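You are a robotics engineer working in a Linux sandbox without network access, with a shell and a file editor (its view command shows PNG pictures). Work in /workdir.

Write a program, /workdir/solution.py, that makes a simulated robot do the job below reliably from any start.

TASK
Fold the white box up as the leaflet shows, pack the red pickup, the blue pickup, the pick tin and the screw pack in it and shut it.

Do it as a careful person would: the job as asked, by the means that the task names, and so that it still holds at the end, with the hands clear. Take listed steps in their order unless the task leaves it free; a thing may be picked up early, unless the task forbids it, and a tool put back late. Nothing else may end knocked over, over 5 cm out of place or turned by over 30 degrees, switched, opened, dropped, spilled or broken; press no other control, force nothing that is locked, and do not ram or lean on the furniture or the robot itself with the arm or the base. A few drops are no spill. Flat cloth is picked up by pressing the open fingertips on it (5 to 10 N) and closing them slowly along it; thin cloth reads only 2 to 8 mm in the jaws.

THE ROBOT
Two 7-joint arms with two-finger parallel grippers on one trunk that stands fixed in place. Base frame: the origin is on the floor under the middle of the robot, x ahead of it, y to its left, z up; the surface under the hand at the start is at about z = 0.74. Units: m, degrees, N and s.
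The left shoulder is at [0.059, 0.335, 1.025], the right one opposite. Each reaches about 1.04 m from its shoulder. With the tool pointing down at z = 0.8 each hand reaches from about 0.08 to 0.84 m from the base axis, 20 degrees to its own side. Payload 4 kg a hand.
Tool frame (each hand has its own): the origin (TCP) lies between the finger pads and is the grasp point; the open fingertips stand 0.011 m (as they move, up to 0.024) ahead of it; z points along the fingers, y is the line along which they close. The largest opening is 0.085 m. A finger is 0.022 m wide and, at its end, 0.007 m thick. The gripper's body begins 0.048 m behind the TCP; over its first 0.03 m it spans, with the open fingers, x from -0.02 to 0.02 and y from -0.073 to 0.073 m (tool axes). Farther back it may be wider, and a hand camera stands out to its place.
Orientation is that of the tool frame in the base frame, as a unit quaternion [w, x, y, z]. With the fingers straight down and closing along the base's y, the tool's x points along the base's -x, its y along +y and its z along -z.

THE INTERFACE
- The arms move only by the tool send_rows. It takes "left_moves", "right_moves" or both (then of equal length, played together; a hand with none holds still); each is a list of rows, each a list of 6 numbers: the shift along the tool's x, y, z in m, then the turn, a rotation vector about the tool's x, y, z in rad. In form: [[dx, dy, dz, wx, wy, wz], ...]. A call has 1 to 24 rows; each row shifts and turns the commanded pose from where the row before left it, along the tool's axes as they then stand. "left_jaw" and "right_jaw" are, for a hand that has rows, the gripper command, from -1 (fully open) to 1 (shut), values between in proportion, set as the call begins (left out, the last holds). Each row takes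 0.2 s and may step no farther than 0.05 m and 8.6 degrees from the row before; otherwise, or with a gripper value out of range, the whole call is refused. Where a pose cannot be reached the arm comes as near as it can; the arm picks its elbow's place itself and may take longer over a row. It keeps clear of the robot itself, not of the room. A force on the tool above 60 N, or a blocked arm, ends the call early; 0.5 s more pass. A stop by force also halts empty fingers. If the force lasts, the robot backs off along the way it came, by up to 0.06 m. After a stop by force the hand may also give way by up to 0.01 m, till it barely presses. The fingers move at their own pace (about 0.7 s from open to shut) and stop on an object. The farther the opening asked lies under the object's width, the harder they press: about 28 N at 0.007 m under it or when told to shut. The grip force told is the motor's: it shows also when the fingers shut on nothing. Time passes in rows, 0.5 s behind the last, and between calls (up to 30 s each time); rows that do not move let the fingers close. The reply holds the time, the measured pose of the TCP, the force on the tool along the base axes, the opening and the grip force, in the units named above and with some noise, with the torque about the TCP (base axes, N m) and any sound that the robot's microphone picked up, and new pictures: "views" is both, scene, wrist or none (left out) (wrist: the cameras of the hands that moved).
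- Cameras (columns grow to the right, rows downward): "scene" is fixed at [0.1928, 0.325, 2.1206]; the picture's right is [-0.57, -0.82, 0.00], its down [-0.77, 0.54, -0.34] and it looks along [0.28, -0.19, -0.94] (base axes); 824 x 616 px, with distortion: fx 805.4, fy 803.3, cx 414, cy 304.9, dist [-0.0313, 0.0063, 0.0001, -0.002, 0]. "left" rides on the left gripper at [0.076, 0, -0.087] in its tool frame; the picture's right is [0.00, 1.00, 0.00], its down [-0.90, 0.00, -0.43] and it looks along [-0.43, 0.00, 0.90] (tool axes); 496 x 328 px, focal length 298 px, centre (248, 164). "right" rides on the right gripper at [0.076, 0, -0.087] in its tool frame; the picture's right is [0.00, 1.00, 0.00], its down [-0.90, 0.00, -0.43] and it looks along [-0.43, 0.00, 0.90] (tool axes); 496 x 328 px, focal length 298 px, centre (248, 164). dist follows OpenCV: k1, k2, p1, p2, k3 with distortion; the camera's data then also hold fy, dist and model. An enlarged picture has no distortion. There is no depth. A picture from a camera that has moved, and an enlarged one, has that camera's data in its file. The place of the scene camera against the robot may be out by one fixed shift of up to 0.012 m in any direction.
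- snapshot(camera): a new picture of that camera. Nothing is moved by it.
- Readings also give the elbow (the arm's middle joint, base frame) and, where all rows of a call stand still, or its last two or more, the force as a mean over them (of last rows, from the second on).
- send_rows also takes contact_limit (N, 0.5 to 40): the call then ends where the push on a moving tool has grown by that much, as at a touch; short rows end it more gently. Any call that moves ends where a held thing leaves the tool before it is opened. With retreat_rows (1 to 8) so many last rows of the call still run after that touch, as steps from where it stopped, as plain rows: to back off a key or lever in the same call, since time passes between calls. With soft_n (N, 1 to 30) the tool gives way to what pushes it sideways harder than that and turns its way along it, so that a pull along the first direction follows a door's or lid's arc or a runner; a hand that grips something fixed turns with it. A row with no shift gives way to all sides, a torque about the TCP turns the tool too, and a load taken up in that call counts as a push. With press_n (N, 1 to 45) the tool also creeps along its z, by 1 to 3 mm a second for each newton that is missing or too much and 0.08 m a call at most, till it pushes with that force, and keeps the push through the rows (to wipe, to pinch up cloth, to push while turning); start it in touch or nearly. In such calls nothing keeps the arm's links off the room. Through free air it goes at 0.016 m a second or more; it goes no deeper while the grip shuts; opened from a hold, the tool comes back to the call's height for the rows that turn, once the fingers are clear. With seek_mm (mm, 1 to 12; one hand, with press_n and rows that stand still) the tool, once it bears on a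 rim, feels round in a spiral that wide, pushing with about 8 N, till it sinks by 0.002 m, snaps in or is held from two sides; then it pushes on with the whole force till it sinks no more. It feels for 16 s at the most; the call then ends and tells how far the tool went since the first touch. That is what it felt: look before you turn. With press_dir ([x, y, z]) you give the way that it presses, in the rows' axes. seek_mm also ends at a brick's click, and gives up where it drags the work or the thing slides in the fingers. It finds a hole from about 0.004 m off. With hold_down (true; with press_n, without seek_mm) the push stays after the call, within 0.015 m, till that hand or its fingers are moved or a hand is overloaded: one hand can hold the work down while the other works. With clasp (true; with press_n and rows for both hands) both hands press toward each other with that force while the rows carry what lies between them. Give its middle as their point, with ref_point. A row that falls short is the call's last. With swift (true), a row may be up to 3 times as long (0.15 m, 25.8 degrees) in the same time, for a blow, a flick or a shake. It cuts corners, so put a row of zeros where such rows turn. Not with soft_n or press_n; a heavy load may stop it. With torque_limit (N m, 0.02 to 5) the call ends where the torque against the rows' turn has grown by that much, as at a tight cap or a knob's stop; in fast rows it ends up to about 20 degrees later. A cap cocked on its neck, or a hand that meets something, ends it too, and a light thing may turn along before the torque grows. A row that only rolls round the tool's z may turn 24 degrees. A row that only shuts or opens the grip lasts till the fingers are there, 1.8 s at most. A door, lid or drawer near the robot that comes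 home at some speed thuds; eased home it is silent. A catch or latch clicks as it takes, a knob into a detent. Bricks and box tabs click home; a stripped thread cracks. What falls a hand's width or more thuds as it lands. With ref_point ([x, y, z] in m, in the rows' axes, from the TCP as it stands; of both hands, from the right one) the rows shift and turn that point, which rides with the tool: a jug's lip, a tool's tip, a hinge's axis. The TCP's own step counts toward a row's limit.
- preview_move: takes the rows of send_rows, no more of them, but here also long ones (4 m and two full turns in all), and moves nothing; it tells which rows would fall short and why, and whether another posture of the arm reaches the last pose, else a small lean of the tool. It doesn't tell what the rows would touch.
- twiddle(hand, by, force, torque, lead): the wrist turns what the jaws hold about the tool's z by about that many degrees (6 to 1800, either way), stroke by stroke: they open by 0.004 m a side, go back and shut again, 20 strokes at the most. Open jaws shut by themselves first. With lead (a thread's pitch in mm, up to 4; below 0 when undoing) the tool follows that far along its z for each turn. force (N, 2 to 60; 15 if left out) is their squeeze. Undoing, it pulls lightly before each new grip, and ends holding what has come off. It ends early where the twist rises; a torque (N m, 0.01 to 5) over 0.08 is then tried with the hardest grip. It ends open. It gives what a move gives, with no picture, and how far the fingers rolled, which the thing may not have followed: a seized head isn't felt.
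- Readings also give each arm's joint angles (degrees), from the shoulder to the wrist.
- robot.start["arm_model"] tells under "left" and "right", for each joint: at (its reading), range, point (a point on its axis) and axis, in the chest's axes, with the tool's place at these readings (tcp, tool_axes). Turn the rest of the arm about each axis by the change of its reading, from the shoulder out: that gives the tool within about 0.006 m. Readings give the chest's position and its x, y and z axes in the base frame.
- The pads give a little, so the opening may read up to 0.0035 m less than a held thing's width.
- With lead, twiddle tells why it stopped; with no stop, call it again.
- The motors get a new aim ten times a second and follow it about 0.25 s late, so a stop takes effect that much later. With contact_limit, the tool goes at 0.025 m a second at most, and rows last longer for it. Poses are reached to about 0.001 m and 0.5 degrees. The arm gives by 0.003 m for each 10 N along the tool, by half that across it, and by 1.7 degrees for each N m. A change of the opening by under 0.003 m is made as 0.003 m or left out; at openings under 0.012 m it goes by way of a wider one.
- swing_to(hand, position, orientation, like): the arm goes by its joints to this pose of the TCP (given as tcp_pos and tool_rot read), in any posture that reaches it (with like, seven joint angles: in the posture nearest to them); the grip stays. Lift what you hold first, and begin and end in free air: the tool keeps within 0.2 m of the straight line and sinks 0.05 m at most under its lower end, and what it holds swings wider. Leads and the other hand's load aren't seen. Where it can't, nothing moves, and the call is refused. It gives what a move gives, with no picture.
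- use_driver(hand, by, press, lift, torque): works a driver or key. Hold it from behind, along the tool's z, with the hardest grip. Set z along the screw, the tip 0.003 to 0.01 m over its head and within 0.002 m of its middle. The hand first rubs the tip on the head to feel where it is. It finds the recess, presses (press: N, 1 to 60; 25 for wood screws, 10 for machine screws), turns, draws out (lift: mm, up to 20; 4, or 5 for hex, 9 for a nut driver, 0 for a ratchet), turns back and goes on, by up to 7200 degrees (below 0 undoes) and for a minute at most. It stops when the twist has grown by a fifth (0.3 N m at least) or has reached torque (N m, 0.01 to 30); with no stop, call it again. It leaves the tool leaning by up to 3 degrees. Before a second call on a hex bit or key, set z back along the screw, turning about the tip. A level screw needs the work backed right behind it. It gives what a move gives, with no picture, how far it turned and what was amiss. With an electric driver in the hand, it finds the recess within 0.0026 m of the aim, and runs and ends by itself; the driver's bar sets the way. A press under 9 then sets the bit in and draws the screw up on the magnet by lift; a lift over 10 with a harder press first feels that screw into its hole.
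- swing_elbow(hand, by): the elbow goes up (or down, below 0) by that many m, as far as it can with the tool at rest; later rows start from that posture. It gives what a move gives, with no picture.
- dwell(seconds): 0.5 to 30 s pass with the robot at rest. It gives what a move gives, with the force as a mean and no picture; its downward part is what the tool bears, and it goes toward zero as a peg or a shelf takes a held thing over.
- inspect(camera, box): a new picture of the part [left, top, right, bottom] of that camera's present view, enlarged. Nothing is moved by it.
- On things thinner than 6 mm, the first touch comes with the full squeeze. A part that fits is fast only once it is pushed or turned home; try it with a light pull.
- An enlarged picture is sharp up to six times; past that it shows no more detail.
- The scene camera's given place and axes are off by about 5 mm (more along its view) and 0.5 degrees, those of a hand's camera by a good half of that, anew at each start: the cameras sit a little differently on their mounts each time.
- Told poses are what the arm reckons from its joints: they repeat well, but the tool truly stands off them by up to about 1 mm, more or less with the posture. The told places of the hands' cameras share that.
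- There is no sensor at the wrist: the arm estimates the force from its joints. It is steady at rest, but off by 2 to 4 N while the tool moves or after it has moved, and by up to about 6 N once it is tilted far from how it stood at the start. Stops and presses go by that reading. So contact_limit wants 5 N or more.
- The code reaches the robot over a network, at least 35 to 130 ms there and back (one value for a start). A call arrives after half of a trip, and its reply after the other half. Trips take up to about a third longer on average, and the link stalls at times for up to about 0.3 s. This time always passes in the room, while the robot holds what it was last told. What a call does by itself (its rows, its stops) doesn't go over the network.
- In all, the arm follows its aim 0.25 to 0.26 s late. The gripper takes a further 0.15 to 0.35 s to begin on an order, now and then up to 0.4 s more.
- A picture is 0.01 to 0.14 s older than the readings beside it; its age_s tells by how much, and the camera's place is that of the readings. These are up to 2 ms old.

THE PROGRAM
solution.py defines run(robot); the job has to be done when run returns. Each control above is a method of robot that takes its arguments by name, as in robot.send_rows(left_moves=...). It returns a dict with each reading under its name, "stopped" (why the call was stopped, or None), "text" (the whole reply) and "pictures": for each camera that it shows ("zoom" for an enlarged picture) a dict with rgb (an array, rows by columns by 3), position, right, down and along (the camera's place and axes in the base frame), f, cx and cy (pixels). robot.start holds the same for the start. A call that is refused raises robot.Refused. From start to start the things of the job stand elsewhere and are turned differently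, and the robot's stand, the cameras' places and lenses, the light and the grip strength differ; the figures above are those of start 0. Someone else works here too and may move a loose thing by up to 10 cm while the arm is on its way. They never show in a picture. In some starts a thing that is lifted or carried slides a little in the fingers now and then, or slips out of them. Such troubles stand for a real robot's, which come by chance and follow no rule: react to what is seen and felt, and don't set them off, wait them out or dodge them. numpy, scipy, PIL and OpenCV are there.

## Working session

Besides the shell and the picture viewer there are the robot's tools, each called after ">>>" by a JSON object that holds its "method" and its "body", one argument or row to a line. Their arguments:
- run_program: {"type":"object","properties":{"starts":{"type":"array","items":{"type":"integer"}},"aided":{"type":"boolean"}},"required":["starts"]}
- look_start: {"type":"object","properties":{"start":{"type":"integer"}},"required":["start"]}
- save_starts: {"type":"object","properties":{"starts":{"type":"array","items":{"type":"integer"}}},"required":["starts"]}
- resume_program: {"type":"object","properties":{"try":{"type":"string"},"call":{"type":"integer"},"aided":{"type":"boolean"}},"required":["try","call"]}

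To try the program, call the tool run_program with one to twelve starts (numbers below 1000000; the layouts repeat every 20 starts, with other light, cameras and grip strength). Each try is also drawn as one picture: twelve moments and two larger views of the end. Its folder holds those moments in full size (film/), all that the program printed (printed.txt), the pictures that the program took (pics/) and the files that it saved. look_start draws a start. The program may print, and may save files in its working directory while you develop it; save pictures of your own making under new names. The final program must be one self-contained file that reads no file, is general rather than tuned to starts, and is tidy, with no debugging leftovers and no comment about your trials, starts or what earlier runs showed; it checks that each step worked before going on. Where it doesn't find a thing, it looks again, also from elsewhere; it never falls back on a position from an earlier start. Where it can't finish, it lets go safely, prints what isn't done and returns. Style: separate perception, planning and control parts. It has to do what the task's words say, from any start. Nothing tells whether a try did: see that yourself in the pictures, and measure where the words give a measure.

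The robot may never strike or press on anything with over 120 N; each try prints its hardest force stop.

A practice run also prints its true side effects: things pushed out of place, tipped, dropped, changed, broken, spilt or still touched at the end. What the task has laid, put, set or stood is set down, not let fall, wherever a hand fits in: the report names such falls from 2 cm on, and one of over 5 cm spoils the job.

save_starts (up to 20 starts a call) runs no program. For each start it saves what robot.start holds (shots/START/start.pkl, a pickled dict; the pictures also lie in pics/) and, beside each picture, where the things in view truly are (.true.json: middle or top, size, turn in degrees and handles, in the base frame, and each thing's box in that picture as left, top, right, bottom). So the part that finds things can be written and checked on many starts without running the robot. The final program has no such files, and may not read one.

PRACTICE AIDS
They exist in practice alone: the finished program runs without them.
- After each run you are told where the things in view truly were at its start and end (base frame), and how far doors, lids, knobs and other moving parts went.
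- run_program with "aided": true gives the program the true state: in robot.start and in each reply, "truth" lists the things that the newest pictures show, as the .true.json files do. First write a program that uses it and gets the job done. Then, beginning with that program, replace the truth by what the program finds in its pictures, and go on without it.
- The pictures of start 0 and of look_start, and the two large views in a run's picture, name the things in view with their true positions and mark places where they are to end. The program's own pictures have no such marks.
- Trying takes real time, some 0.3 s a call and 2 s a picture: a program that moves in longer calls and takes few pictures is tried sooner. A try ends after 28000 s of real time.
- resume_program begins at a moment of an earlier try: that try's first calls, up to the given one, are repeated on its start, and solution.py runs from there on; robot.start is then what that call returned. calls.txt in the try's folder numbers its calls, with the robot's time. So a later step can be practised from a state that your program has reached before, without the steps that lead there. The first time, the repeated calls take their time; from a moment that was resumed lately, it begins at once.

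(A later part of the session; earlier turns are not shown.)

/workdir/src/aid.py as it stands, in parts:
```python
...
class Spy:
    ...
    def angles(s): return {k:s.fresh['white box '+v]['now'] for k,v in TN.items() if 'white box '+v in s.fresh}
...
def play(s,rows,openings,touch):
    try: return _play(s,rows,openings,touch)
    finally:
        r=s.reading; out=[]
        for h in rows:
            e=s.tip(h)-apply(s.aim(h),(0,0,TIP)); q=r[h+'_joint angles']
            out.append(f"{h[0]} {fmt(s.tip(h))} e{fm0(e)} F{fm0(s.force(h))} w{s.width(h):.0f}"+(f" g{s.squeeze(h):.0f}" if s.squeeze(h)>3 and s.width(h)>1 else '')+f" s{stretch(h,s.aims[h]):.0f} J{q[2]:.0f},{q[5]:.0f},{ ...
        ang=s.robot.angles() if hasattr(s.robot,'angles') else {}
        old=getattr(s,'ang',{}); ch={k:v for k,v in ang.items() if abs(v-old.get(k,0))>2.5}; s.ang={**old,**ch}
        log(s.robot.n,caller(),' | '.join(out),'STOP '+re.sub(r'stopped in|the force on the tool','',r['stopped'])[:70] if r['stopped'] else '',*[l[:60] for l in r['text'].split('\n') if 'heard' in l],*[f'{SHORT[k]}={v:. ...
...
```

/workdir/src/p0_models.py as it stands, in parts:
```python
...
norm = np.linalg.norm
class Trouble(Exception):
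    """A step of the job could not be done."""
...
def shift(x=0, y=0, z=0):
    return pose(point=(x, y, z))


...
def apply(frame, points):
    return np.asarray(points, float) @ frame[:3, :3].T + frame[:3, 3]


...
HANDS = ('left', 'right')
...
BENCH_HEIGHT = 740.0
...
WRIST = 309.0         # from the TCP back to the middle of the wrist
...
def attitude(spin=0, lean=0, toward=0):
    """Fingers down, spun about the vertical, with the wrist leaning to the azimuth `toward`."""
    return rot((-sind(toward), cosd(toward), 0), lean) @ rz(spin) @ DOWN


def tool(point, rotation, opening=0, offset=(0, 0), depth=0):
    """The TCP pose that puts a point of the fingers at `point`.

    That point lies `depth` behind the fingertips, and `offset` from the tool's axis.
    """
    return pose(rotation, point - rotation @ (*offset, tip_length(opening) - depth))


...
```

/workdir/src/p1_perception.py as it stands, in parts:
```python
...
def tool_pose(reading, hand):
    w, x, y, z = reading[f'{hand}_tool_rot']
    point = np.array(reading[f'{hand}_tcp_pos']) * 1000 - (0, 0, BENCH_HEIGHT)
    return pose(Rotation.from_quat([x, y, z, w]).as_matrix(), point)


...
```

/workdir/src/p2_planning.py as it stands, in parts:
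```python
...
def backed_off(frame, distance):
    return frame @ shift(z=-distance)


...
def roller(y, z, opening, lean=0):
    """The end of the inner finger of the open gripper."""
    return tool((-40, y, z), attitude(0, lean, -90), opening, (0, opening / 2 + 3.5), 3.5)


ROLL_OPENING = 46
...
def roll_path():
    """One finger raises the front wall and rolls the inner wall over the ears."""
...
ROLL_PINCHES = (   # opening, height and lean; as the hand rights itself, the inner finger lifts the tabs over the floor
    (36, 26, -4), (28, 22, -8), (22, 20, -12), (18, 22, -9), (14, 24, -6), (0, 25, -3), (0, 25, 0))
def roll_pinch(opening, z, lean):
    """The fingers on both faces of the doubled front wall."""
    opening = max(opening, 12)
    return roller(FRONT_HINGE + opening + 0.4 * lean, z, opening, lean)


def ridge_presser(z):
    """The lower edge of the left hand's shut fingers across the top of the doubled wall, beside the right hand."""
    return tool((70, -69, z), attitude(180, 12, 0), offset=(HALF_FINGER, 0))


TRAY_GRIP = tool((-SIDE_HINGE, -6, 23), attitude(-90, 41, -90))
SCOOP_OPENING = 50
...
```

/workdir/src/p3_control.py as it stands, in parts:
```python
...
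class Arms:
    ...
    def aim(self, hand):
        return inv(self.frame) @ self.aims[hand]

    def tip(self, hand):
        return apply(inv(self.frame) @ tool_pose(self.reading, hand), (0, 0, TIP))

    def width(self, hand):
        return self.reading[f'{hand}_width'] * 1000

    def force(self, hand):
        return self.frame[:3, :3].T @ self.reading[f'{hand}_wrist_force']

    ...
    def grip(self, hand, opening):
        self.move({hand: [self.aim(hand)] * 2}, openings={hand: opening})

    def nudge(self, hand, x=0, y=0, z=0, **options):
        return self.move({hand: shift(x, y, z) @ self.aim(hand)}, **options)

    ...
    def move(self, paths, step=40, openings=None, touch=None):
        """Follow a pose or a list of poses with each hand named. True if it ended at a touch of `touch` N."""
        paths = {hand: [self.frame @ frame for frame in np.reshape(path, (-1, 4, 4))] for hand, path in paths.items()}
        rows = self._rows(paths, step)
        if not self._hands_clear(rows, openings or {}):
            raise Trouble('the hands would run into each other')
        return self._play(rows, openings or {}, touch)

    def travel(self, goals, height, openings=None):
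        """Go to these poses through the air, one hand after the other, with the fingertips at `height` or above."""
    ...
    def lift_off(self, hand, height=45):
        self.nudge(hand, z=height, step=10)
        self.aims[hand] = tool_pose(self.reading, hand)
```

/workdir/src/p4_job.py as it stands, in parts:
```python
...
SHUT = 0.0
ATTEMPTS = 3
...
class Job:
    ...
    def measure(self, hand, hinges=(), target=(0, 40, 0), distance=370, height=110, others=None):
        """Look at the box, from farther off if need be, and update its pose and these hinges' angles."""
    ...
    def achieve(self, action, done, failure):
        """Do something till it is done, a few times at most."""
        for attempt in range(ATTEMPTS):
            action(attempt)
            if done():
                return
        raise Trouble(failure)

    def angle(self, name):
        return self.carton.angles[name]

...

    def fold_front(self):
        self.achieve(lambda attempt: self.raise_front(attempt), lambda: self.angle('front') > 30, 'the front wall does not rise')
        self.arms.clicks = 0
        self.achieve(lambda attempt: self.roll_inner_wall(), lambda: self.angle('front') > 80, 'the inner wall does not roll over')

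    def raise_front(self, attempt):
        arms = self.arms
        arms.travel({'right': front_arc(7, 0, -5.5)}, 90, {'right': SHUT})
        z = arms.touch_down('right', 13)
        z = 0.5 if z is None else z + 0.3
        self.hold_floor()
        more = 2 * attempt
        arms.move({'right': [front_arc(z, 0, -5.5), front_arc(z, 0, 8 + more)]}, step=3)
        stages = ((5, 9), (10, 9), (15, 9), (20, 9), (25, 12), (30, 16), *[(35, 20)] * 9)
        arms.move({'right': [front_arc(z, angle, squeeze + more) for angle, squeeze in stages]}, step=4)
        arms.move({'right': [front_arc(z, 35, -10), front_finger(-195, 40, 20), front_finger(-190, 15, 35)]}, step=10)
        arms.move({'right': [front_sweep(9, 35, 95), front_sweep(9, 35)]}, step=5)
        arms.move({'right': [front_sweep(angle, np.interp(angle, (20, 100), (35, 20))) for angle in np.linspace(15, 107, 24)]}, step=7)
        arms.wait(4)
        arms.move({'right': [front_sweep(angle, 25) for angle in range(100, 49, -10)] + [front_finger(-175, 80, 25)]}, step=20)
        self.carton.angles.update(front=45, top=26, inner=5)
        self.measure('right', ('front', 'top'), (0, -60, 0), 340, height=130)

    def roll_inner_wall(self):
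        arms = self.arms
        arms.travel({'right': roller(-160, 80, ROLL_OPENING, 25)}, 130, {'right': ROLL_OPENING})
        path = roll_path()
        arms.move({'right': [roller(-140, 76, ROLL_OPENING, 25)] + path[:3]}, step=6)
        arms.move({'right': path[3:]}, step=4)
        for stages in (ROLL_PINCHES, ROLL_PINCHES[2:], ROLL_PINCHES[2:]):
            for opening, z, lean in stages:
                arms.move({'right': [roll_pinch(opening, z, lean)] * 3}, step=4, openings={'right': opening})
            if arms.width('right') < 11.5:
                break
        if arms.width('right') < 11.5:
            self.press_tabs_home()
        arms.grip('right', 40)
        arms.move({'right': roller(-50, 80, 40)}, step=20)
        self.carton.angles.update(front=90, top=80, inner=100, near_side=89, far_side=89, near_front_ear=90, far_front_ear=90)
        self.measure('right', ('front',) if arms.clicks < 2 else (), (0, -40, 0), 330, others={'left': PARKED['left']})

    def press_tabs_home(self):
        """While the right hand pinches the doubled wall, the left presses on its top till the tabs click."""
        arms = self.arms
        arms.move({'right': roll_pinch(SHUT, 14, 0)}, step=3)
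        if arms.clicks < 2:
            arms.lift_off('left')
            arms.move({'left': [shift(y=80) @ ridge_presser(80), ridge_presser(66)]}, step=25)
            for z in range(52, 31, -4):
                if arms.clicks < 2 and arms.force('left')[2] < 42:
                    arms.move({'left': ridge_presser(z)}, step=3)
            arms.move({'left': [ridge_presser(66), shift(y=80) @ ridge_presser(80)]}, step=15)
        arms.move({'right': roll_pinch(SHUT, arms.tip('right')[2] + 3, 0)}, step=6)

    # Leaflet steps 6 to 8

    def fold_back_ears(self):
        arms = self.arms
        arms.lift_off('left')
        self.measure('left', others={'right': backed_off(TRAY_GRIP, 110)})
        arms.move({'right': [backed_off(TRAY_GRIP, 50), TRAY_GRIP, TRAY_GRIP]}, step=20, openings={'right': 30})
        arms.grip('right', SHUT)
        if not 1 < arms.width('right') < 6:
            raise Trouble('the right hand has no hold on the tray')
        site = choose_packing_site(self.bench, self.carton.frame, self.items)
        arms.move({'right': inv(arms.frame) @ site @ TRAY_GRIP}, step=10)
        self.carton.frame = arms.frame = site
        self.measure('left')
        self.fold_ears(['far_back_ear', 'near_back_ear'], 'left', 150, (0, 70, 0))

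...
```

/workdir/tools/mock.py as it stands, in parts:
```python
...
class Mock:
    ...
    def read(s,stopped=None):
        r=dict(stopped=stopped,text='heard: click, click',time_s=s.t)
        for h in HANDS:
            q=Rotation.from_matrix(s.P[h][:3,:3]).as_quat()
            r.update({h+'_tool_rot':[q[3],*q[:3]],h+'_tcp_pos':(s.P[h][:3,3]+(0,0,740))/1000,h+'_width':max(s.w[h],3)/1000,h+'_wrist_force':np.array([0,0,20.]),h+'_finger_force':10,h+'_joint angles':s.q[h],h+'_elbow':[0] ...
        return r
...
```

>>> {"method": "resume_program", "body": {
  "try": "058_start2",
  "call": 152,
  "aided": true
}}

```text
start 2: the program ran to its end; ended at 344 s after 4 calls; force stops 0; side effects: order box front is still touched; order box roll is still touched; order box inner is still touched; picture: runs/059_start2/film.png
truly, at the start (base frame, m): white box middle [0.504, 0.146, 0.741], turned -2.0 degrees; red pickup middle [0.416, -0.113, 0.75], turned 70.0 degrees; white box inside top [0.504, 0.147, 0.743], turned -2.0 degrees; blue pickup middle [0.518, -0.115, 0.75], turned 83.0 degrees; pick tin middle [0.604, -0.086, 0.749], turned -160.0 degrees; screw pack middle [0.676, -0.196, 0.749], turned 71.0 degrees; cream dome knob middle [0.51, -0.275, 0.749], turned 90.0 degrees; white box back wall middle [0.508, 0.246, 0.741], turned to -0.0 degrees (shut 90.0, open 0.0); control pot middle [0.489, -0.341, 0.756], turned -82.0 degrees; cream dome knob middle [0.58, -0.275, 0.749], turned 90.0 degrees; white box left back ear middle [0.397, 0.25, 0.741], turned to 0.0 degrees (shut 90.0, open 0.0); control pot middle [0.559, -0.338, 0.756], turned -102.0 degrees; white box lid middle [0.512, 0.342, 0.741], turned to 0.0 degrees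 (shut 90.0, open 0.0); white box left lid wing middle [0.412, 0.349, 0.741], turned to 0.0 degrees (shut 90.0, open 0.0); white box left side middle [0.393, 0.15, 0.741], turned to 0.0 degrees (shut 90.0, open 0.0); white box right back ear middle [0.618, 0.241, 0.741], turned to 0.0 degrees (shut 90.0, open 0.0)
truly, at the end (base frame, m): white box middle [0.51, 0.149, 0.742], turned -2.0 degrees; red pickup middle [0.416, -0.113, 0.75], turned 70.0 degrees; white box inside top [0.51, 0.151, 0.743], turned -2.0 degrees; blue pickup middle [0.518, -0.116, 0.75], turned 83.0 degrees; pick tin middle [0.604, -0.086, 0.749], turned -160.0 degrees; screw pack middle [0.676, -0.196, 0.749], turned 71.0 degrees; white box left front ear middle [0.449, 0.077, 0.767], turned to 89.6 degrees (shut 90.0, open 0.0); white box wall top middle [0.508, 0.075, 0.791], turned to 57.8 degrees (shut 90.0, open 0.0); white box inner wall middle [0.508, 0.082, 0.77], turned to 111.1 degrees (shut 90.0, open 0.0); white box front wall middle [0.507, 0.072, 0.766], turned to 89.5 degrees (shut 90.0, open 0.0); white box left side middle [0.422, 0.152, 0.766], turned to 87.7 degrees (shut 90.0, open 0.0); white box right side middle [0.597, 0.146, 0.766], turned to 87.7 degrees (shut 90.0, open 0.0); white box right back ear middle [0.601, 0.246, 0.766], turned to -0.8 degrees (shut 90.0, open 0.0); white box left back ear middle [0.425, 0.252, 0.766], turned to -1.1 degrees (shut 90.0, open 0.0); white box back wall middle [0.513, 0.25, 0.742], turned to -0.1 degrees (shut 90.0, open 0.0); box leaflet middle [0.807, 0.13, 0.873], turned -87.0 degrees
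truly, parts that move: white box back wall turns from 90 (shut) to 0 (open) degrees: -0 at the start, -0.1 to 0.2 on the way, -0.1 at the end; white box left back ear turns from 90 (shut) to 0 (open) degrees: 0 at the start, -1.1 to 0 on the way, -1.1 at the end; white box lid turns from 90 (shut) to 0 (open) degrees: 0 at the start, 0 to 0 on the way, -0 at the end; white box left lid wing turns from 90 (shut) to 0 (open) degrees: 0 at the start, 0 to 0 on the way, 0 at the end; white box left side turns from 90 (shut) to 0 (open) degrees: 0 at the start, 0 to 88 on the way, 87.7 at the end; white box right back ear turns from 90 (shut) to 0 (open) degrees: 0 at the start, -0.8 to 0 on the way, -0.8 at the end; white box right side turns from 90 (shut) to 0 (open) degrees: 74.7 at the start, 74.3 to 88 on the way, 87.7 at the end; white box right front ear turns from 90 (shut) to 0 (open) degrees: 78 at the start, 78 to 92.4 on the way, 89.6 at the end
FAIL 4 Trouble('the arm was stopped (stopped in row 1 (left hand): the arm was blocked (arm near the other arm); the commanded pose is now the measured one)')
```

```bash
cd /workdir; ./ps last
```

```text
STEP 4 raise the front wall and lock the inner wall call 152 t=340 real=0
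153 r [-37 -72 22] e[2 2 1] F[0 -1 15] w9 g24 ns=88 fs=88 nfe=90 ffe=90 fr=90 top=60 in=119
154 r [-37 -73 23] e[2 1 1] F[0 1 1] w14 top=58 in=111
155 l [59 -68 53] e[1 1 3] F[-1 2 10] w0 
156 l [59 -67 54] e[1 1 0] F[-1 1 5] w0 STOP row 1 (left hand): the arm was blocked (arm near the other arm); the 
FAIL 4 Trouble('the arm was stopped (stopped in row 1 (left hand): the arm was blocked (arm near the other arm); the commanded pose is now the measure
END call 156 t=344 real=6 ns=88 fs=88 nfe=90 ffe=90 fr=90 top=58 in=111
```

```bash
cd /workdir; python3 - <<'E'
p='src/p2_planning.py'; s=open(p).read()
a=s.index('def ridge_presser'); b=s.index('TRAY_GRIP =')
s=s[:a]+'''def ridge_presser(z):
    """The end of the left hand's shut fingers on top of the doubled wall, beside the right hand."""
    return tool((62, -69.5, z), attitude(180, 30, 90))


'''+s[b:]
open(p,'w').write(s)
p='src/aid.py'; s=open(p).read()
s=s.replace("        ang=s.robot.angles() if hasattr","""        if 'right_elbow' in r:
            seg=[np.linspace(np.array(r[h+'_elbow'])*1000-(0,0,BENCH_HEIGHT),apply(tool_pose(r,h),(0,0,-WRIST)),20) for h in HANDS]
            d=norm(seg[0][:,None]-seg[1],axis=2).min()
            if d<230: out.append(f'ARMS{d:.0f}')
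        ang=s.robot.angles() if hasattr""")
open(p,'w').write(s)
E
cat > dev/x1.py <<'E'
def experiment(self):
    arms=self.arms
    arms.move({'right': roll_pinch(SHUT, 25, 0)}, step=6)
    arms.move({'left': [shift(y=80) @ ridge_presser(80), ridge_presser(62)]}, step=25)
    arms.grip('right',13)
    for z in range(50, 23, -4):
        if arms.clicks < 2 and arms.force('left')[2] < 42:
            arms.move({'left': ridge_presser(z)}, step=3)
    arms.grip('right',0)
    arms.move({'right': roll_pinch(SHUT, 14, 0)}, step=3)
    arms.move({'left': [ridge_presser(66), shift(y=80) @ ridge_presser(80)]}, step=15)
    arms.move({'right': roll_pinch(SHUT, arms.tip('right')[2] + 3, 0)}, step=6)
    arms.grip('right', 40)
E
./mk at=058.2:150 exp=dev/x1.py last=4
```

```text
resume 058_start2 call 150
```

>>> {"method": "resume_program", "body": {
  "try": "058_start2",
  "call": 150,
  "aided": true
}}

```text
start 2: the program ran to its end; ended at 356 s after 15 calls; force stops 0; side effects: order box inner is still touched; picture: runs/060_start2/film.png
truly, at the start (base frame, m): white box middle [0.504, 0.146, 0.741], turned -2.0 degrees; red pickup middle [0.416, -0.113, 0.75], turned 70.0 degrees; white box inside top [0.504, 0.147, 0.743], turned -2.0 degrees; blue pickup middle [0.518, -0.115, 0.75], turned 83.0 degrees; pick tin middle [0.604, -0.086, 0.749], turned -160.0 degrees; screw pack middle [0.676, -0.196, 0.749], turned 71.0 degrees; cream dome knob middle [0.51, -0.275, 0.749], turned 90.0 degrees; white box back wall middle [0.508, 0.246, 0.741], turned to -0.0 degrees (shut 90.0, open 0.0); control pot middle [0.489, -0.341, 0.756], turned -82.0 degrees; cream dome knob middle [0.58, -0.275, 0.749], turned 90.0 degrees; white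 box left back ear middle [0.397, 0.25, 0.741], turned to 0.0 degrees (shut 90.0, open 0.0); control pot middle [0.559, -0.338, 0.756], turned -102.0 degrees; white box lid middle [0.512, 0.342, 0.741], turned to 0.0 degrees (shut 90.0, open 0.0); white box left lid wing middle [0.412, 0.349, 0.741], turned to 0.0 degrees (shut 90.0, open 0.0); white box left side middle [0.393, 0.15, 0.741], turned to 0.0 degrees (shut 90.0, open 0.0); white box right back ear middle [0.618, 0.241, 0.741], turned to 0.0 degrees (shut 90.0, open 0.0)
truly, at the end (base frame, m): white box middle [0.507, 0.147, 0.742], turned -2.0 degrees; red pickup middle [0.416, -0.113, 0.75], turned 70.0 degrees; white box inside top [0.507, 0.148, 0.743], turned -2.0 degrees; pick tin middle [0.604, -0.086, 0.749], turned -160.0 degrees; screw pack middle [0.676, -0.196, 0.749], turned 71.0 degrees; white box left front ear middle [0.447, 0.075, 0.767], turned to 89.3 degrees (shut 90.0, open 0.0); white box wall top middle [0.505, 0.07, 0.792], turned to 53.3 degrees (shut 90.0, open 0.0); white box inner wall middle [0.506, 0.087, 0.775], turned to 90.9 degrees (shut 90.0, open 0.0); white box front wall middle [0.505, 0.069, 0.766], turned to 86.8 degrees (shut 90.0, open 0.0); white box right side middle [0.595, 0.144, 0.766], turned to 87.6 degrees (shut 90.0, open 0.0); white box left side middle [0.42, 0.149, 0.766], turned to 87.6 degrees (shut 90.0, open 0.0); white box right back ear middle [0.598, 0.244, 0.765], turned to -0.8 degrees (shut 90.0, open 0.0); white box back wall middle [0.51, 0.247, 0.742], turned to -0.0 degrees (shut 90.0, open 0.0); white box left back ear middle [0.422, 0.249, 0.765], turned to -1.1 degrees (shut 90.0, open 0.0); white box right lid wing middle [0.613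, 0.343, 0.742], turned to 0.1 degrees (shut 90.0, open 0.0); white box lid middle [0.513, 0.343, 0.741], turned to 0.0 degrees (shut 90.0, open 0.0)
truly, parts that move: white box back wall turns from 90 (shut) to 0 (open) degrees: -0 at the start, -0.3 to 0.2 on the way, -0 at the end; white box left back ear turns from 90 (shut) to 0 (open) degrees: 0 at the start, -1.1 to 0 on the way, -1.1 at the end; white box lid turns from 90 (shut) to 0 (open) degrees: 0 at the start, 0 to 0 on the way, 0 at the end; white box left lid wing turns from 90 (shut) to 0 (open) degrees: 0 at the start, 0 to 0 on the way, 0 at the end; white box left side turns from 90 (shut) to 0 (open) degrees: 0 at the start, 0 to 88.4 on the way, 87.6 at the end; white box right back ear turns from 90 (shut) to 0 (open) degrees: 0 at the start, -0.8 to 0 on the way, -0.8 at the end; white box right side turns from 90 (shut) to 0 (open) degrees: 74.7 at the start, 74.3 to 88.4 on the way, 87.6 at the end; white box right front ear turns from 90 (shut) to 0 (open) degrees: 78 at the start, 78 to 92.4 on the way, 89.3 at the end
DONE
```

```bash
cd /workdir; ./ps last
```

```text
STEP 4 raise the front wall and lock the inner wall call 150 t=334 real=0
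151 r [-39 -72 23] e[0 1 1] F[2 -1 -2] w9 g25 ns=88 fs=88 nfe=90 ffe=90 fr=90 top=60 in=119
152 l [61 -69 61] e[-0 0 -0] F[-1 -1 1] w0 | ARMS177 
153 r [-39 -73 22] e[0 1 1] F[2 -1 -0] w14 | ARMS178 top=55 in=114
154 l [62 -69 50] e[-0 1 0] F[1 -0 2] w0 | ARMS174 
155 l [62 -67 48] e[1 2 2] F[-0 1 5] w0 | ARMS175 
156 l [62 -68 42] e[0 1 0] F[-1 -0 3] w0 | ARMS173 
157 l [62 -68 41] e[0 1 4] F[-3 1 8] w0 | ARMS174 
158 l [62 -68 41] e[0 1 7] F[-4 2 13] w0 | ARMS174 top=58 in=111
159 l [62 -68 40] e[0 1 10] F[-6 3 19] w0 | ARMS176 top=68 in=103
160 l [62 -68 39] e[1 1 14] F[-8 6 24] w0 | ARMS177 top=74 in=98
161 r [-39 -74 22] e[0 -1 1] F[2 -5 -0] w13 g20 | ARMS179 top=71 in=103
162 r [-39 -74 22] e[0 -1 12] F[-2 -9 17] w12 g19 | ARMS179 
163 l [61 11 80] e[-0 1 1] F[-1 -3 2] w0 in=108
164 r [-40 -73 21] e[-0 0 1] F[-0 -1 -1] w10 g26 
165 r [-40 -73 22] e[-0 1 2] F[-0 -0 1] w40 fr=87 top=53 in=91
END call 165 t=356 real=24 ns=88 fs=88 nfe=89 ffe=89 fr=87 top=53 in=91
```

```bash
cd /workdir; python3 - <<'E'
p='src/p2_planning.py'; s=open(p).read()
a=s.index('def ridge_presser'); b=s.index('TRAY_GRIP =')
s=s[:a]+'''def ridge_presser(y, z):
    """The end of the left hand's shut fingers on top of the doubled wall, beside the right hand."""
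    return tool((66, y, z), attitude(90, 30, 90))


'''+s[b:]
open(p,'w').write(s)
E
cat > dev/x1.py <<'E'
def experiment(self):
    arms=self.arms
    arms.move({'right': roll_pinch(SHUT, 25, 0)}, step=6)
    y=arms.tip('right')[1]+0.5
    arms.move({'left': [ridge_presser(y+80,80), ridge_presser(y,62)]}, step=25)
    for z in range(50, 23, -4):
        if arms.clicks < 2 and arms.force('left')[2] < 28:
            arms.move({'left': ridge_presser(y,z)}, step=3)
    for k in range(3):
        arms.grip('right',12.5)
        arms.nudge('left',z=-3)
        arms.grip('right',0)
        if arms.clicks: break
    arms.move({'left': [ridge_presser(y,66), ridge_presser(y+80,80)]}, step=15)
    arms.grip('right', 40)
E
./mk at=058.2:150 exp=dev/x1.py last=4
```

```text
resume 058_start2 call 150
```

>>> {"method": "resume_program", "body": {
  "try": "058_start2",
  "call": 150,
  "aided": true
}}

```text
start 2: the program ran to its end; ended at 357 s after 17 calls; force stops 0; side effects: order box inner is still touched; picture: runs/061_start2/film.png
truly, at the start (base frame, m): white box middle [0.504, 0.146, 0.741], turned -2.0 degrees; red pickup middle [0.416, -0.113, 0.75], turned 70.0 degrees; white box inside top [0.504, 0.147, 0.743], turned -2.0 degrees; blue pickup middle [0.518, -0.115, 0.75], turned 83.0 degrees; pick tin middle [0.604, -0.086, 0.749], turned -160.0 degrees; screw pack middle [0.676, -0.196, 0.749], turned 71.0 degrees; cream dome knob middle [0.51, -0.275, 0.749], turned 90.0 degrees; white box back wall middle [0.508, 0.246, 0.741], turned to -0.0 degrees (shut 90.0, open 0.0); control pot middle [0.489, -0.341, 0.756], turned -82.0 degrees; cream dome knob middle [0.58, -0.275, 0.749], turned 90.0 degrees; white box left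 back ear middle [0.397, 0.25, 0.741], turned to 0.0 degrees (shut 90.0, open 0.0); control pot middle [0.559, -0.338, 0.756], turned -102.0 degrees; white box lid middle [0.512, 0.342, 0.741], turned to 0.0 degrees (shut 90.0, open 0.0); white box left lid wing middle [0.412, 0.349, 0.741], turned to 0.0 degrees (shut 90.0, open 0.0); white box left side middle [0.393, 0.15, 0.741], turned to 0.0 degrees (shut 90.0, open 0.0); white box right back ear middle [0.618, 0.241, 0.741], turned to 0.0 degrees (shut 90.0, open 0.0)
truly, at the end (base frame, m): white box middle [0.511, 0.147, 0.742], turned -2.0 degrees; red pickup middle [0.416, -0.113, 0.75], turned 70.0 degrees; white box inside top [0.511, 0.148, 0.743], turned -2.0 degrees; blue pickup middle [0.518, -0.116, 0.75], turned 83.0 degrees; pick tin middle [0.604, -0.086, 0.749], turned -160.0 degrees; screw pack middle [0.676, -0.196, 0.749], turned 71.0 degrees; white box left front ear middle [0.45, 0.075, 0.767], turned to 89.3 degrees (shut 90.0, open 0.0); white box wall top middle [0.508, 0.07, 0.792], turned to 54.6 degrees (shut 90.0, open 0.0); white box inner wall middle [0.509, 0.088, 0.775], turned to 89.3 degrees (shut 90.0, open 0.0); white box front wall middle [0.508, 0.069, 0.766], turned to 86.7 degrees (shut 90.0, open 0.0); white box right side middle [0.598, 0.144, 0.766], turned to 87.7 degrees (shut 90.0, open 0.0); white box left side middle [0.423, 0.149, 0.766], turned to 87.7 degrees (shut 90.0, open 0.0); white box right back ear middle [0.601, 0.244, 0.765], turned to -0.8 degrees (shut 90.0, open 0.0); white box back wall middle [0.514, 0.247, 0.742], turned to -0.0 degrees (shut 90.0, open 0.0); white box left back ear middle [0.426, 0.25, 0.765], turned to -1.1 degrees (shut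 90.0, open 0.0); white box right lid wing middle [0.617, 0.343, 0.742], turned to 0.0 degrees (shut 90.0, open 0.0)
truly, parts that move: white box back wall turns from 90 (shut) to 0 (open) degrees: -0 at the start, -0.6 to -0 on the way, -0 at the end; white box left back ear turns from 90 (shut) to 0 (open) degrees: 0 at the start, -1.1 to 0 on the way, -1.1 at the end; white box lid turns from 90 (shut) to 0 (open) degrees: 0 at the start, 0 to 0 on the way, 0 at the end; white box left lid wing turns from 90 (shut) to 0 (open) degrees: 0 at the start, 0 to 0 on the way, 0 at the end; white box left side turns from 90 (shut) to 0 (open) degrees: 0 at the start, 0 to 88.3 on the way, 87.7 at the end; white box right back ear turns from 90 (shut) to 0 (open) degrees: 0 at the start, -0.8 to 0 on the way, -0.8 at the end; white box left front ear turns from 90 (shut) to 0 (open) degrees: 90 at the start, 89.3 to 90 on the way, 89.3 at the end; white box wall top turns from 90 (shut) to 0 (open) degrees: 60 at the start, 54.6 to 76.2 on the way, 54.6 at the end
DONE
```

```bash
cd /workdir; ./ps last
```

```text
STEP 4 raise the front wall and lock the inner wall call 150 t=334 real=0
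151 r [-39 -72 23] e[0 1 1] F[2 -1 -2] w9 g25 ns=88 fs=88 nfe=90 fr=90 top=60 in=119
152 l [65 -72 61] e[-0 -0 -1] F[-2 -0 2] w0 | ARMS186 
153 l [66 -72 53] e[0 -0 4] F[-3 1 10] w0 | ARMS186 
154 l [66 -72 53] e[1 -0 8] F[-5 2 16] w0 | ARMS187 
155 l [66 -72 53] e[1 -0 12] F[-6 2 23] w0 | ARMS188 
156 l [66 -73 53] e[1 -1 16] F[-9 3 29] w0 | ARMS189 
157 r [-41 -73 23] e[-2 1 2] F[-2 -2 -1] w15 g6 | ARMS190 top=76 in=93
158 l [67 -73 52] e[1 -1 17] F[-6 3 29] w0 | ARMS190 
159 r [-40 -73 23] e[-1 0 2] F[-2 -2 2] w14 g21 | ARMS192 in=96
160 r [-40 -73 23] e[-0 0 1] F[1 -1 -0] w14 g4 | ARMS191 
161 l [68 -73 52] e[2 -1 20] F[-7 3 34] w0 | ARMS193 
162 r [-40 -73 23] e[-0 0 2] F[3 -0 -1] w13 g22 | ARMS194 top=73 in=99
163 r [-40 -73 23] e[-1 0 2] F[-0 0 -0] w13 | ARMS193 
164 l [68 -73 52] e[2 -1 23] F[-8 4 39] w0 | ARMS194 
165 r [-40 -73 23] e[-0 1 2] F[-1 -1 -0] w13 g24 | ARMS194 
166 l [66 7 81] e[0 0 1] F[1 -1 2] w0 top=69 in=111
167 r [-40 -73 23] e[-0 0 1] F[-1 -1 -0] w40 fr=87 top=55 in=89
END call 167 t=357 real=26 ns=88 fs=88 nfe=89 fr=87 top=55 in=89
```

```bash
cd /workdir; cat > dev/x1.py <<'E'
def experiment(self):
    arms=self.arms
    y=arms.tip('right')[1]+2.5
    arms.move({'left': [ridge_presser(y+80,80), ridge_presser(y,62)]}, step=25)
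    arms.move({'right': roll_pinch(SHUT, 7, 0)}, step=6)
    for z in range(46, 15, -4):
        if arms.clicks < 2 and arms.force('left')[2] < 46:
            arms.move({'left': ridge_presser(y,z)}, step=3)
    arms.move({'left': [ridge_presser(y,66), ridge_presser(y+80,80)]}, step=15)
    arms.move({'right': roll_pinch(SHUT, 25, 0)}, step=6)
    arms.grip('right', 40)
E
./mk at=058.2:150 exp=dev/x1.py last=4
```

```text
resume 058_start2 call 150
```

>>> {"method": "resume_program", "body": {
  "try": "058_start2",
  "call": 150,
  "aided": true
}}

```text
start 2: the program ran to its end; ended at 347 s after 9 calls; force stops 0; side effects: none; picture: runs/062_start2/film.png
truly, at the start (base frame, m): white box middle [0.504, 0.146, 0.741], turned -2.0 degrees; red pickup middle [0.416, -0.113, 0.75], turned 70.0 degrees; white box inside top [0.504, 0.147, 0.743], turned -2.0 degrees; blue pickup middle [0.518, -0.115, 0.75], turned 83.0 degrees; pick tin middle [0.604, -0.086, 0.749], turned -160.0 degrees; screw pack middle [0.676, -0.196, 0.749], turned 71.0 degrees; cream dome knob middle [0.51, -0.275, 0.749], turned 90.0 degrees; white box back wall middle [0.508, 0.246, 0.741], turned to -0.0 degrees (shut 90.0, open 0.0); control pot middle [0.489, -0.341, 0.756], turned -82.0 degrees; cream dome knob middle [0.58, -0.275, 0.749], turned 90.0 degrees; white box left back ear middle [0.397, 0.25, 0.741], turned to 0.0 degrees (shut 90.0, open 0.0); control pot middle [0.559, -0.338, 0.756], turned -102.0 degrees; white box lid middle [0.512, 0.342, 0.741], turned to 0.0 degrees (shut 90.0, open 0.0); white box left lid wing middle [0.412, 0.349, 0.741], turned to 0.0 degrees (shut 90.0, open 0.0); white box left side middle [0.393, 0.15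, 0.741], turned to 0.0 degrees (shut 90.0, open 0.0); white box right back ear middle [0.618, 0.241, 0.741], turned to 0.0 degrees (shut 90.0, open 0.0)
truly, at the end (base frame, m): white box middle [0.508, 0.151, 0.742], turned -2.0 degrees; red pickup middle [0.416, -0.113, 0.75], turned 70.0 degrees; white box inside top [0.508, 0.152, 0.743], turned -2.0 degrees; blue pickup middle [0.518, -0.116, 0.75], turned 83.0 degrees; pick tin middle [0.604, -0.086, 0.749], turned -160.0 degrees; screw pack middle [0.676, -0.196, 0.749], turned 71.0 degrees; white box left front ear middle [0.448, 0.079, 0.766], turned to 89.6 degrees (shut 90.0, open 0.0); white box wall top middle [0.506, 0.077, 0.79], turned to 79.7 degrees (shut 90.0, open 0.0); white box inner wall middle [0.506, 0.081, 0.767], turned to 99.3 degrees (shut 90.0, open 0.0); white box front wall middle [0.506, 0.074, 0.766], turned to 89.5 degrees (shut 90.0, open 0.0); white box right side middle [0.595, 0.147, 0.766], turned to 88.8 degrees (shut 90.0, open 0.0); white box left side middle [0.421, 0.154, 0.766], turned to 88.8 degrees (shut 90.0, open 0.0); white box right back ear middle [0.599, 0.248, 0.765], turned to -0.8 degrees (shut 90.0, open 0.0); white box back wall middle [0.512, 0.251, 0.742], turned to 0.1 degrees (shut 90.0, open 0.0); white box left back ear middle [0.424, 0.254, 0.765], turned to -1.1 degrees (shut 90.0, open 0.0); white box right lid wing middle [0.616, 0.346, 0.742], turned to 0.0 degrees (shut 90.0, open 0.0)
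truly, parts that move: white box back wall turns from 90 (shut) to 0 (open) degrees: -0 at the start, -0.2 to 0.2 on the way, 0.1 at the end; white box left back ear turns from 90 (shut) to 0 (open) degrees: 0 at the start, -1.1 to 0 on the way, -1.1 at the end; white box lid turns from 90 (shut) to 0 (open) degrees: 0 at the start, 0 to 0 on the way, 0 at the end; white box left lid wing turns from 90 (shut) to 0 (open) degrees: 0 at the start, 0 to 0 on the way, 0 at the end; white box left side turns from 90 (shut) to 0 (open) degrees: 0 at the start, 0 to 88.8 on the way, 88.8 at the end; white box right back ear turns from 90 (shut) to 0 (open) degrees: 0 at the start, -0.8 to 0 on the way, -0.8 at the end; white box left front ear turns from 90 (shut) to 0 (open) degrees: 90 at the start, 89.6 to 90 on the way, 89.6 at the end; white box wall top turns from 90 (shut) to 0 (open) degrees: 60 at the start, 60 to 81.3 on the way, 79.7 at the end
DONE
```

```bash
cd /workdir; ./ps last
```

```text
STEP 4 raise the front wall and lock the inner wall call 150 t=334 real=0
151 l [66 -70 61] e[1 -0 -1] F[1 0 -0] w0 | ARMS189 ns=88 fs=88 nfe=90 fr=90 top=60 in=119
152 r [-37 -72 22] e[2 2 19] F[-3 -7 27] w9 g24 | ARMS190 
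153 l [65 -69 52] e[-0 -0 7] F[-3 3 12] w0 | ARMS190 
154 l [65 -70 52] e[-0 -0 11] F[-5 4 19] w0 | ARMS190 top=63 in=117
155 l [66 -69 51] e[-0 -0 14] F[-7 4 23] w0 | ARMS191 top=72 in=108
156 l [66 -69 50] e[0 0 17] F[-8 5 29] w0 | ARMS192 heard: click, click top=81 in=100
157 l [65 11 80] e[-0 1 1] F[-1 -1 3] w0 
158 r [-39 -73 23] e[0 1 1] F[-0 -1 -3] w10 g25 
159 r [-39 -73 23] e[0 1 2] F[-0 -1 -3] w40 
END call 159 t=347 real=15 ns=89 fs=89 nfe=90 fr=90 top=80 in=99
```

```bash
cd /workdir; python3 - <<'E'
p='src/p4_job.py'; s=open(p).read()
a=s.index("    def fold_front(self):"); b=s.index("    def raise_front")
s=s[:a]+'''    def fold_front(self):
        arms = self.arms
        self.achieve(self.raise_front, lambda: self.angle('front') > 30, 'the front wall does not rise')
        self.roll_inner_wall()
        arms.clicks = 0
        for attempt in range(ATTEMPTS + 1):
            if arms.clicks < 2 and self.pinch_front(ROLL_PINCHES[2 * (attempt > 0):]):
                self.press_tabs_home()
        arms.grip('right', 40)
        arms.move({'right': roller(-53, 80, 40)}, step=20)
        if arms.aim('left')[2, 3] < 50:
            arms.lift_off('left')
        self.carton.angles.update(front=90, top=80, inner=100, near_side=89, far_side=89, near_front_ear=90, far_front_ear=90)
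        self.measure('left', ('front',), others={'right': backed_off(TRAY_GRIP, 110)})
        if arms.clicks < 2 and self.angle('front') < 80:
            raise Trouble('the tabs do not click home')

'''+s[b:]
a=s.index("    def roll_inner_wall(self):"); b=s.index("    # Leaflet steps 6 to 8")
s=s[:a]+'''    def roll_inner_wall(self):
        arms, path = self.arms, roll_path()
        arms.travel({'right': roller(-160, 80, ROLL_OPENING, 25)}, 130, {'right': ROLL_OPENING})
        arms.move({'right': [roller(-140, 76, ROLL_OPENING, 25)] + path[:3]}, step=6)
        arms.move({'right': path[3:]}, step=4)

    def pinch_front(self, stages):
        """Squeeze the inner wall against the front wall; True if it lies flat on it."""
        for opening, z, lean in stages:
            self.arms.move({'right': [roll_pinch(opening, z, lean)] * 3}, step=4, openings={'right': opening})
        return self.arms.width('right') < 11.5

    def press_tabs_home(self):
        """The pinching hand pushes down, and the other presses on the wall's top till the tabs click."""
        arms = self.arms
        arms.move({'right': roll_pinch(SHUT, 7, 0)}, step=3)
        if arms.clicks < 2:
            y = arms.tip('right')[1] + 2.5
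            aside = ridge_presser(y + 80, 80)
            if arms.aim('left')[2, 3] < 50:
                arms.lift_off('left')
            arms.move({'left': [aside, ridge_presser(y, 62)]}, step=25)
            for z in range(42, 17, -4):
                if arms.clicks < 2 and arms.force('left')[2] < 44:
                    arms.move({'left': ridge_presser(y, z)}, step=3)
            arms.move({'left': [ridge_presser(y, 66), aside]}, step=15)
        arms.move({'right': roll_pinch(SHUT, 25, 0)}, step=6)

'''+s[b:]
s=s.replace('''        arms.lift_off('left')
        self.measure('left', others={'right': backed_off(TRAY_GRIP, 110)})
        arms.move({'right': [backed_off(TRAY_GRIP, 50)''','''        arms.move({'right': [backed_off(TRAY_GRIP, 50)''')
open(p,'w').write(s)
E
./mk; timeout 500 python3 tools/mock.py 2 6 13 0 2>&1 | tail -20
```

```text
2 t=567 folding [502 155 0] [] from [502 145 -2]  ; packing [472 115 0] {} {'fold_side:1493': 4}
6 t=585 folding [394 268 0] [] from [358 238 -27]  ; packing [394 208 0] ; parking [492 16 -114] {} 
13 t=590 folding [510 239 0] ['pick tin'] from [521 289 28]  ; parking [576 -20 -60] ; packing [430 209 0] {'pack_item:1743r': 727} 
0 t=601 folding [558 211 0] ['blue pickup'] from [558 231 -12]  ; parking [648 -56 -60] ; packing [478 121 0] ; parking [708 -140 -122] {} 
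```

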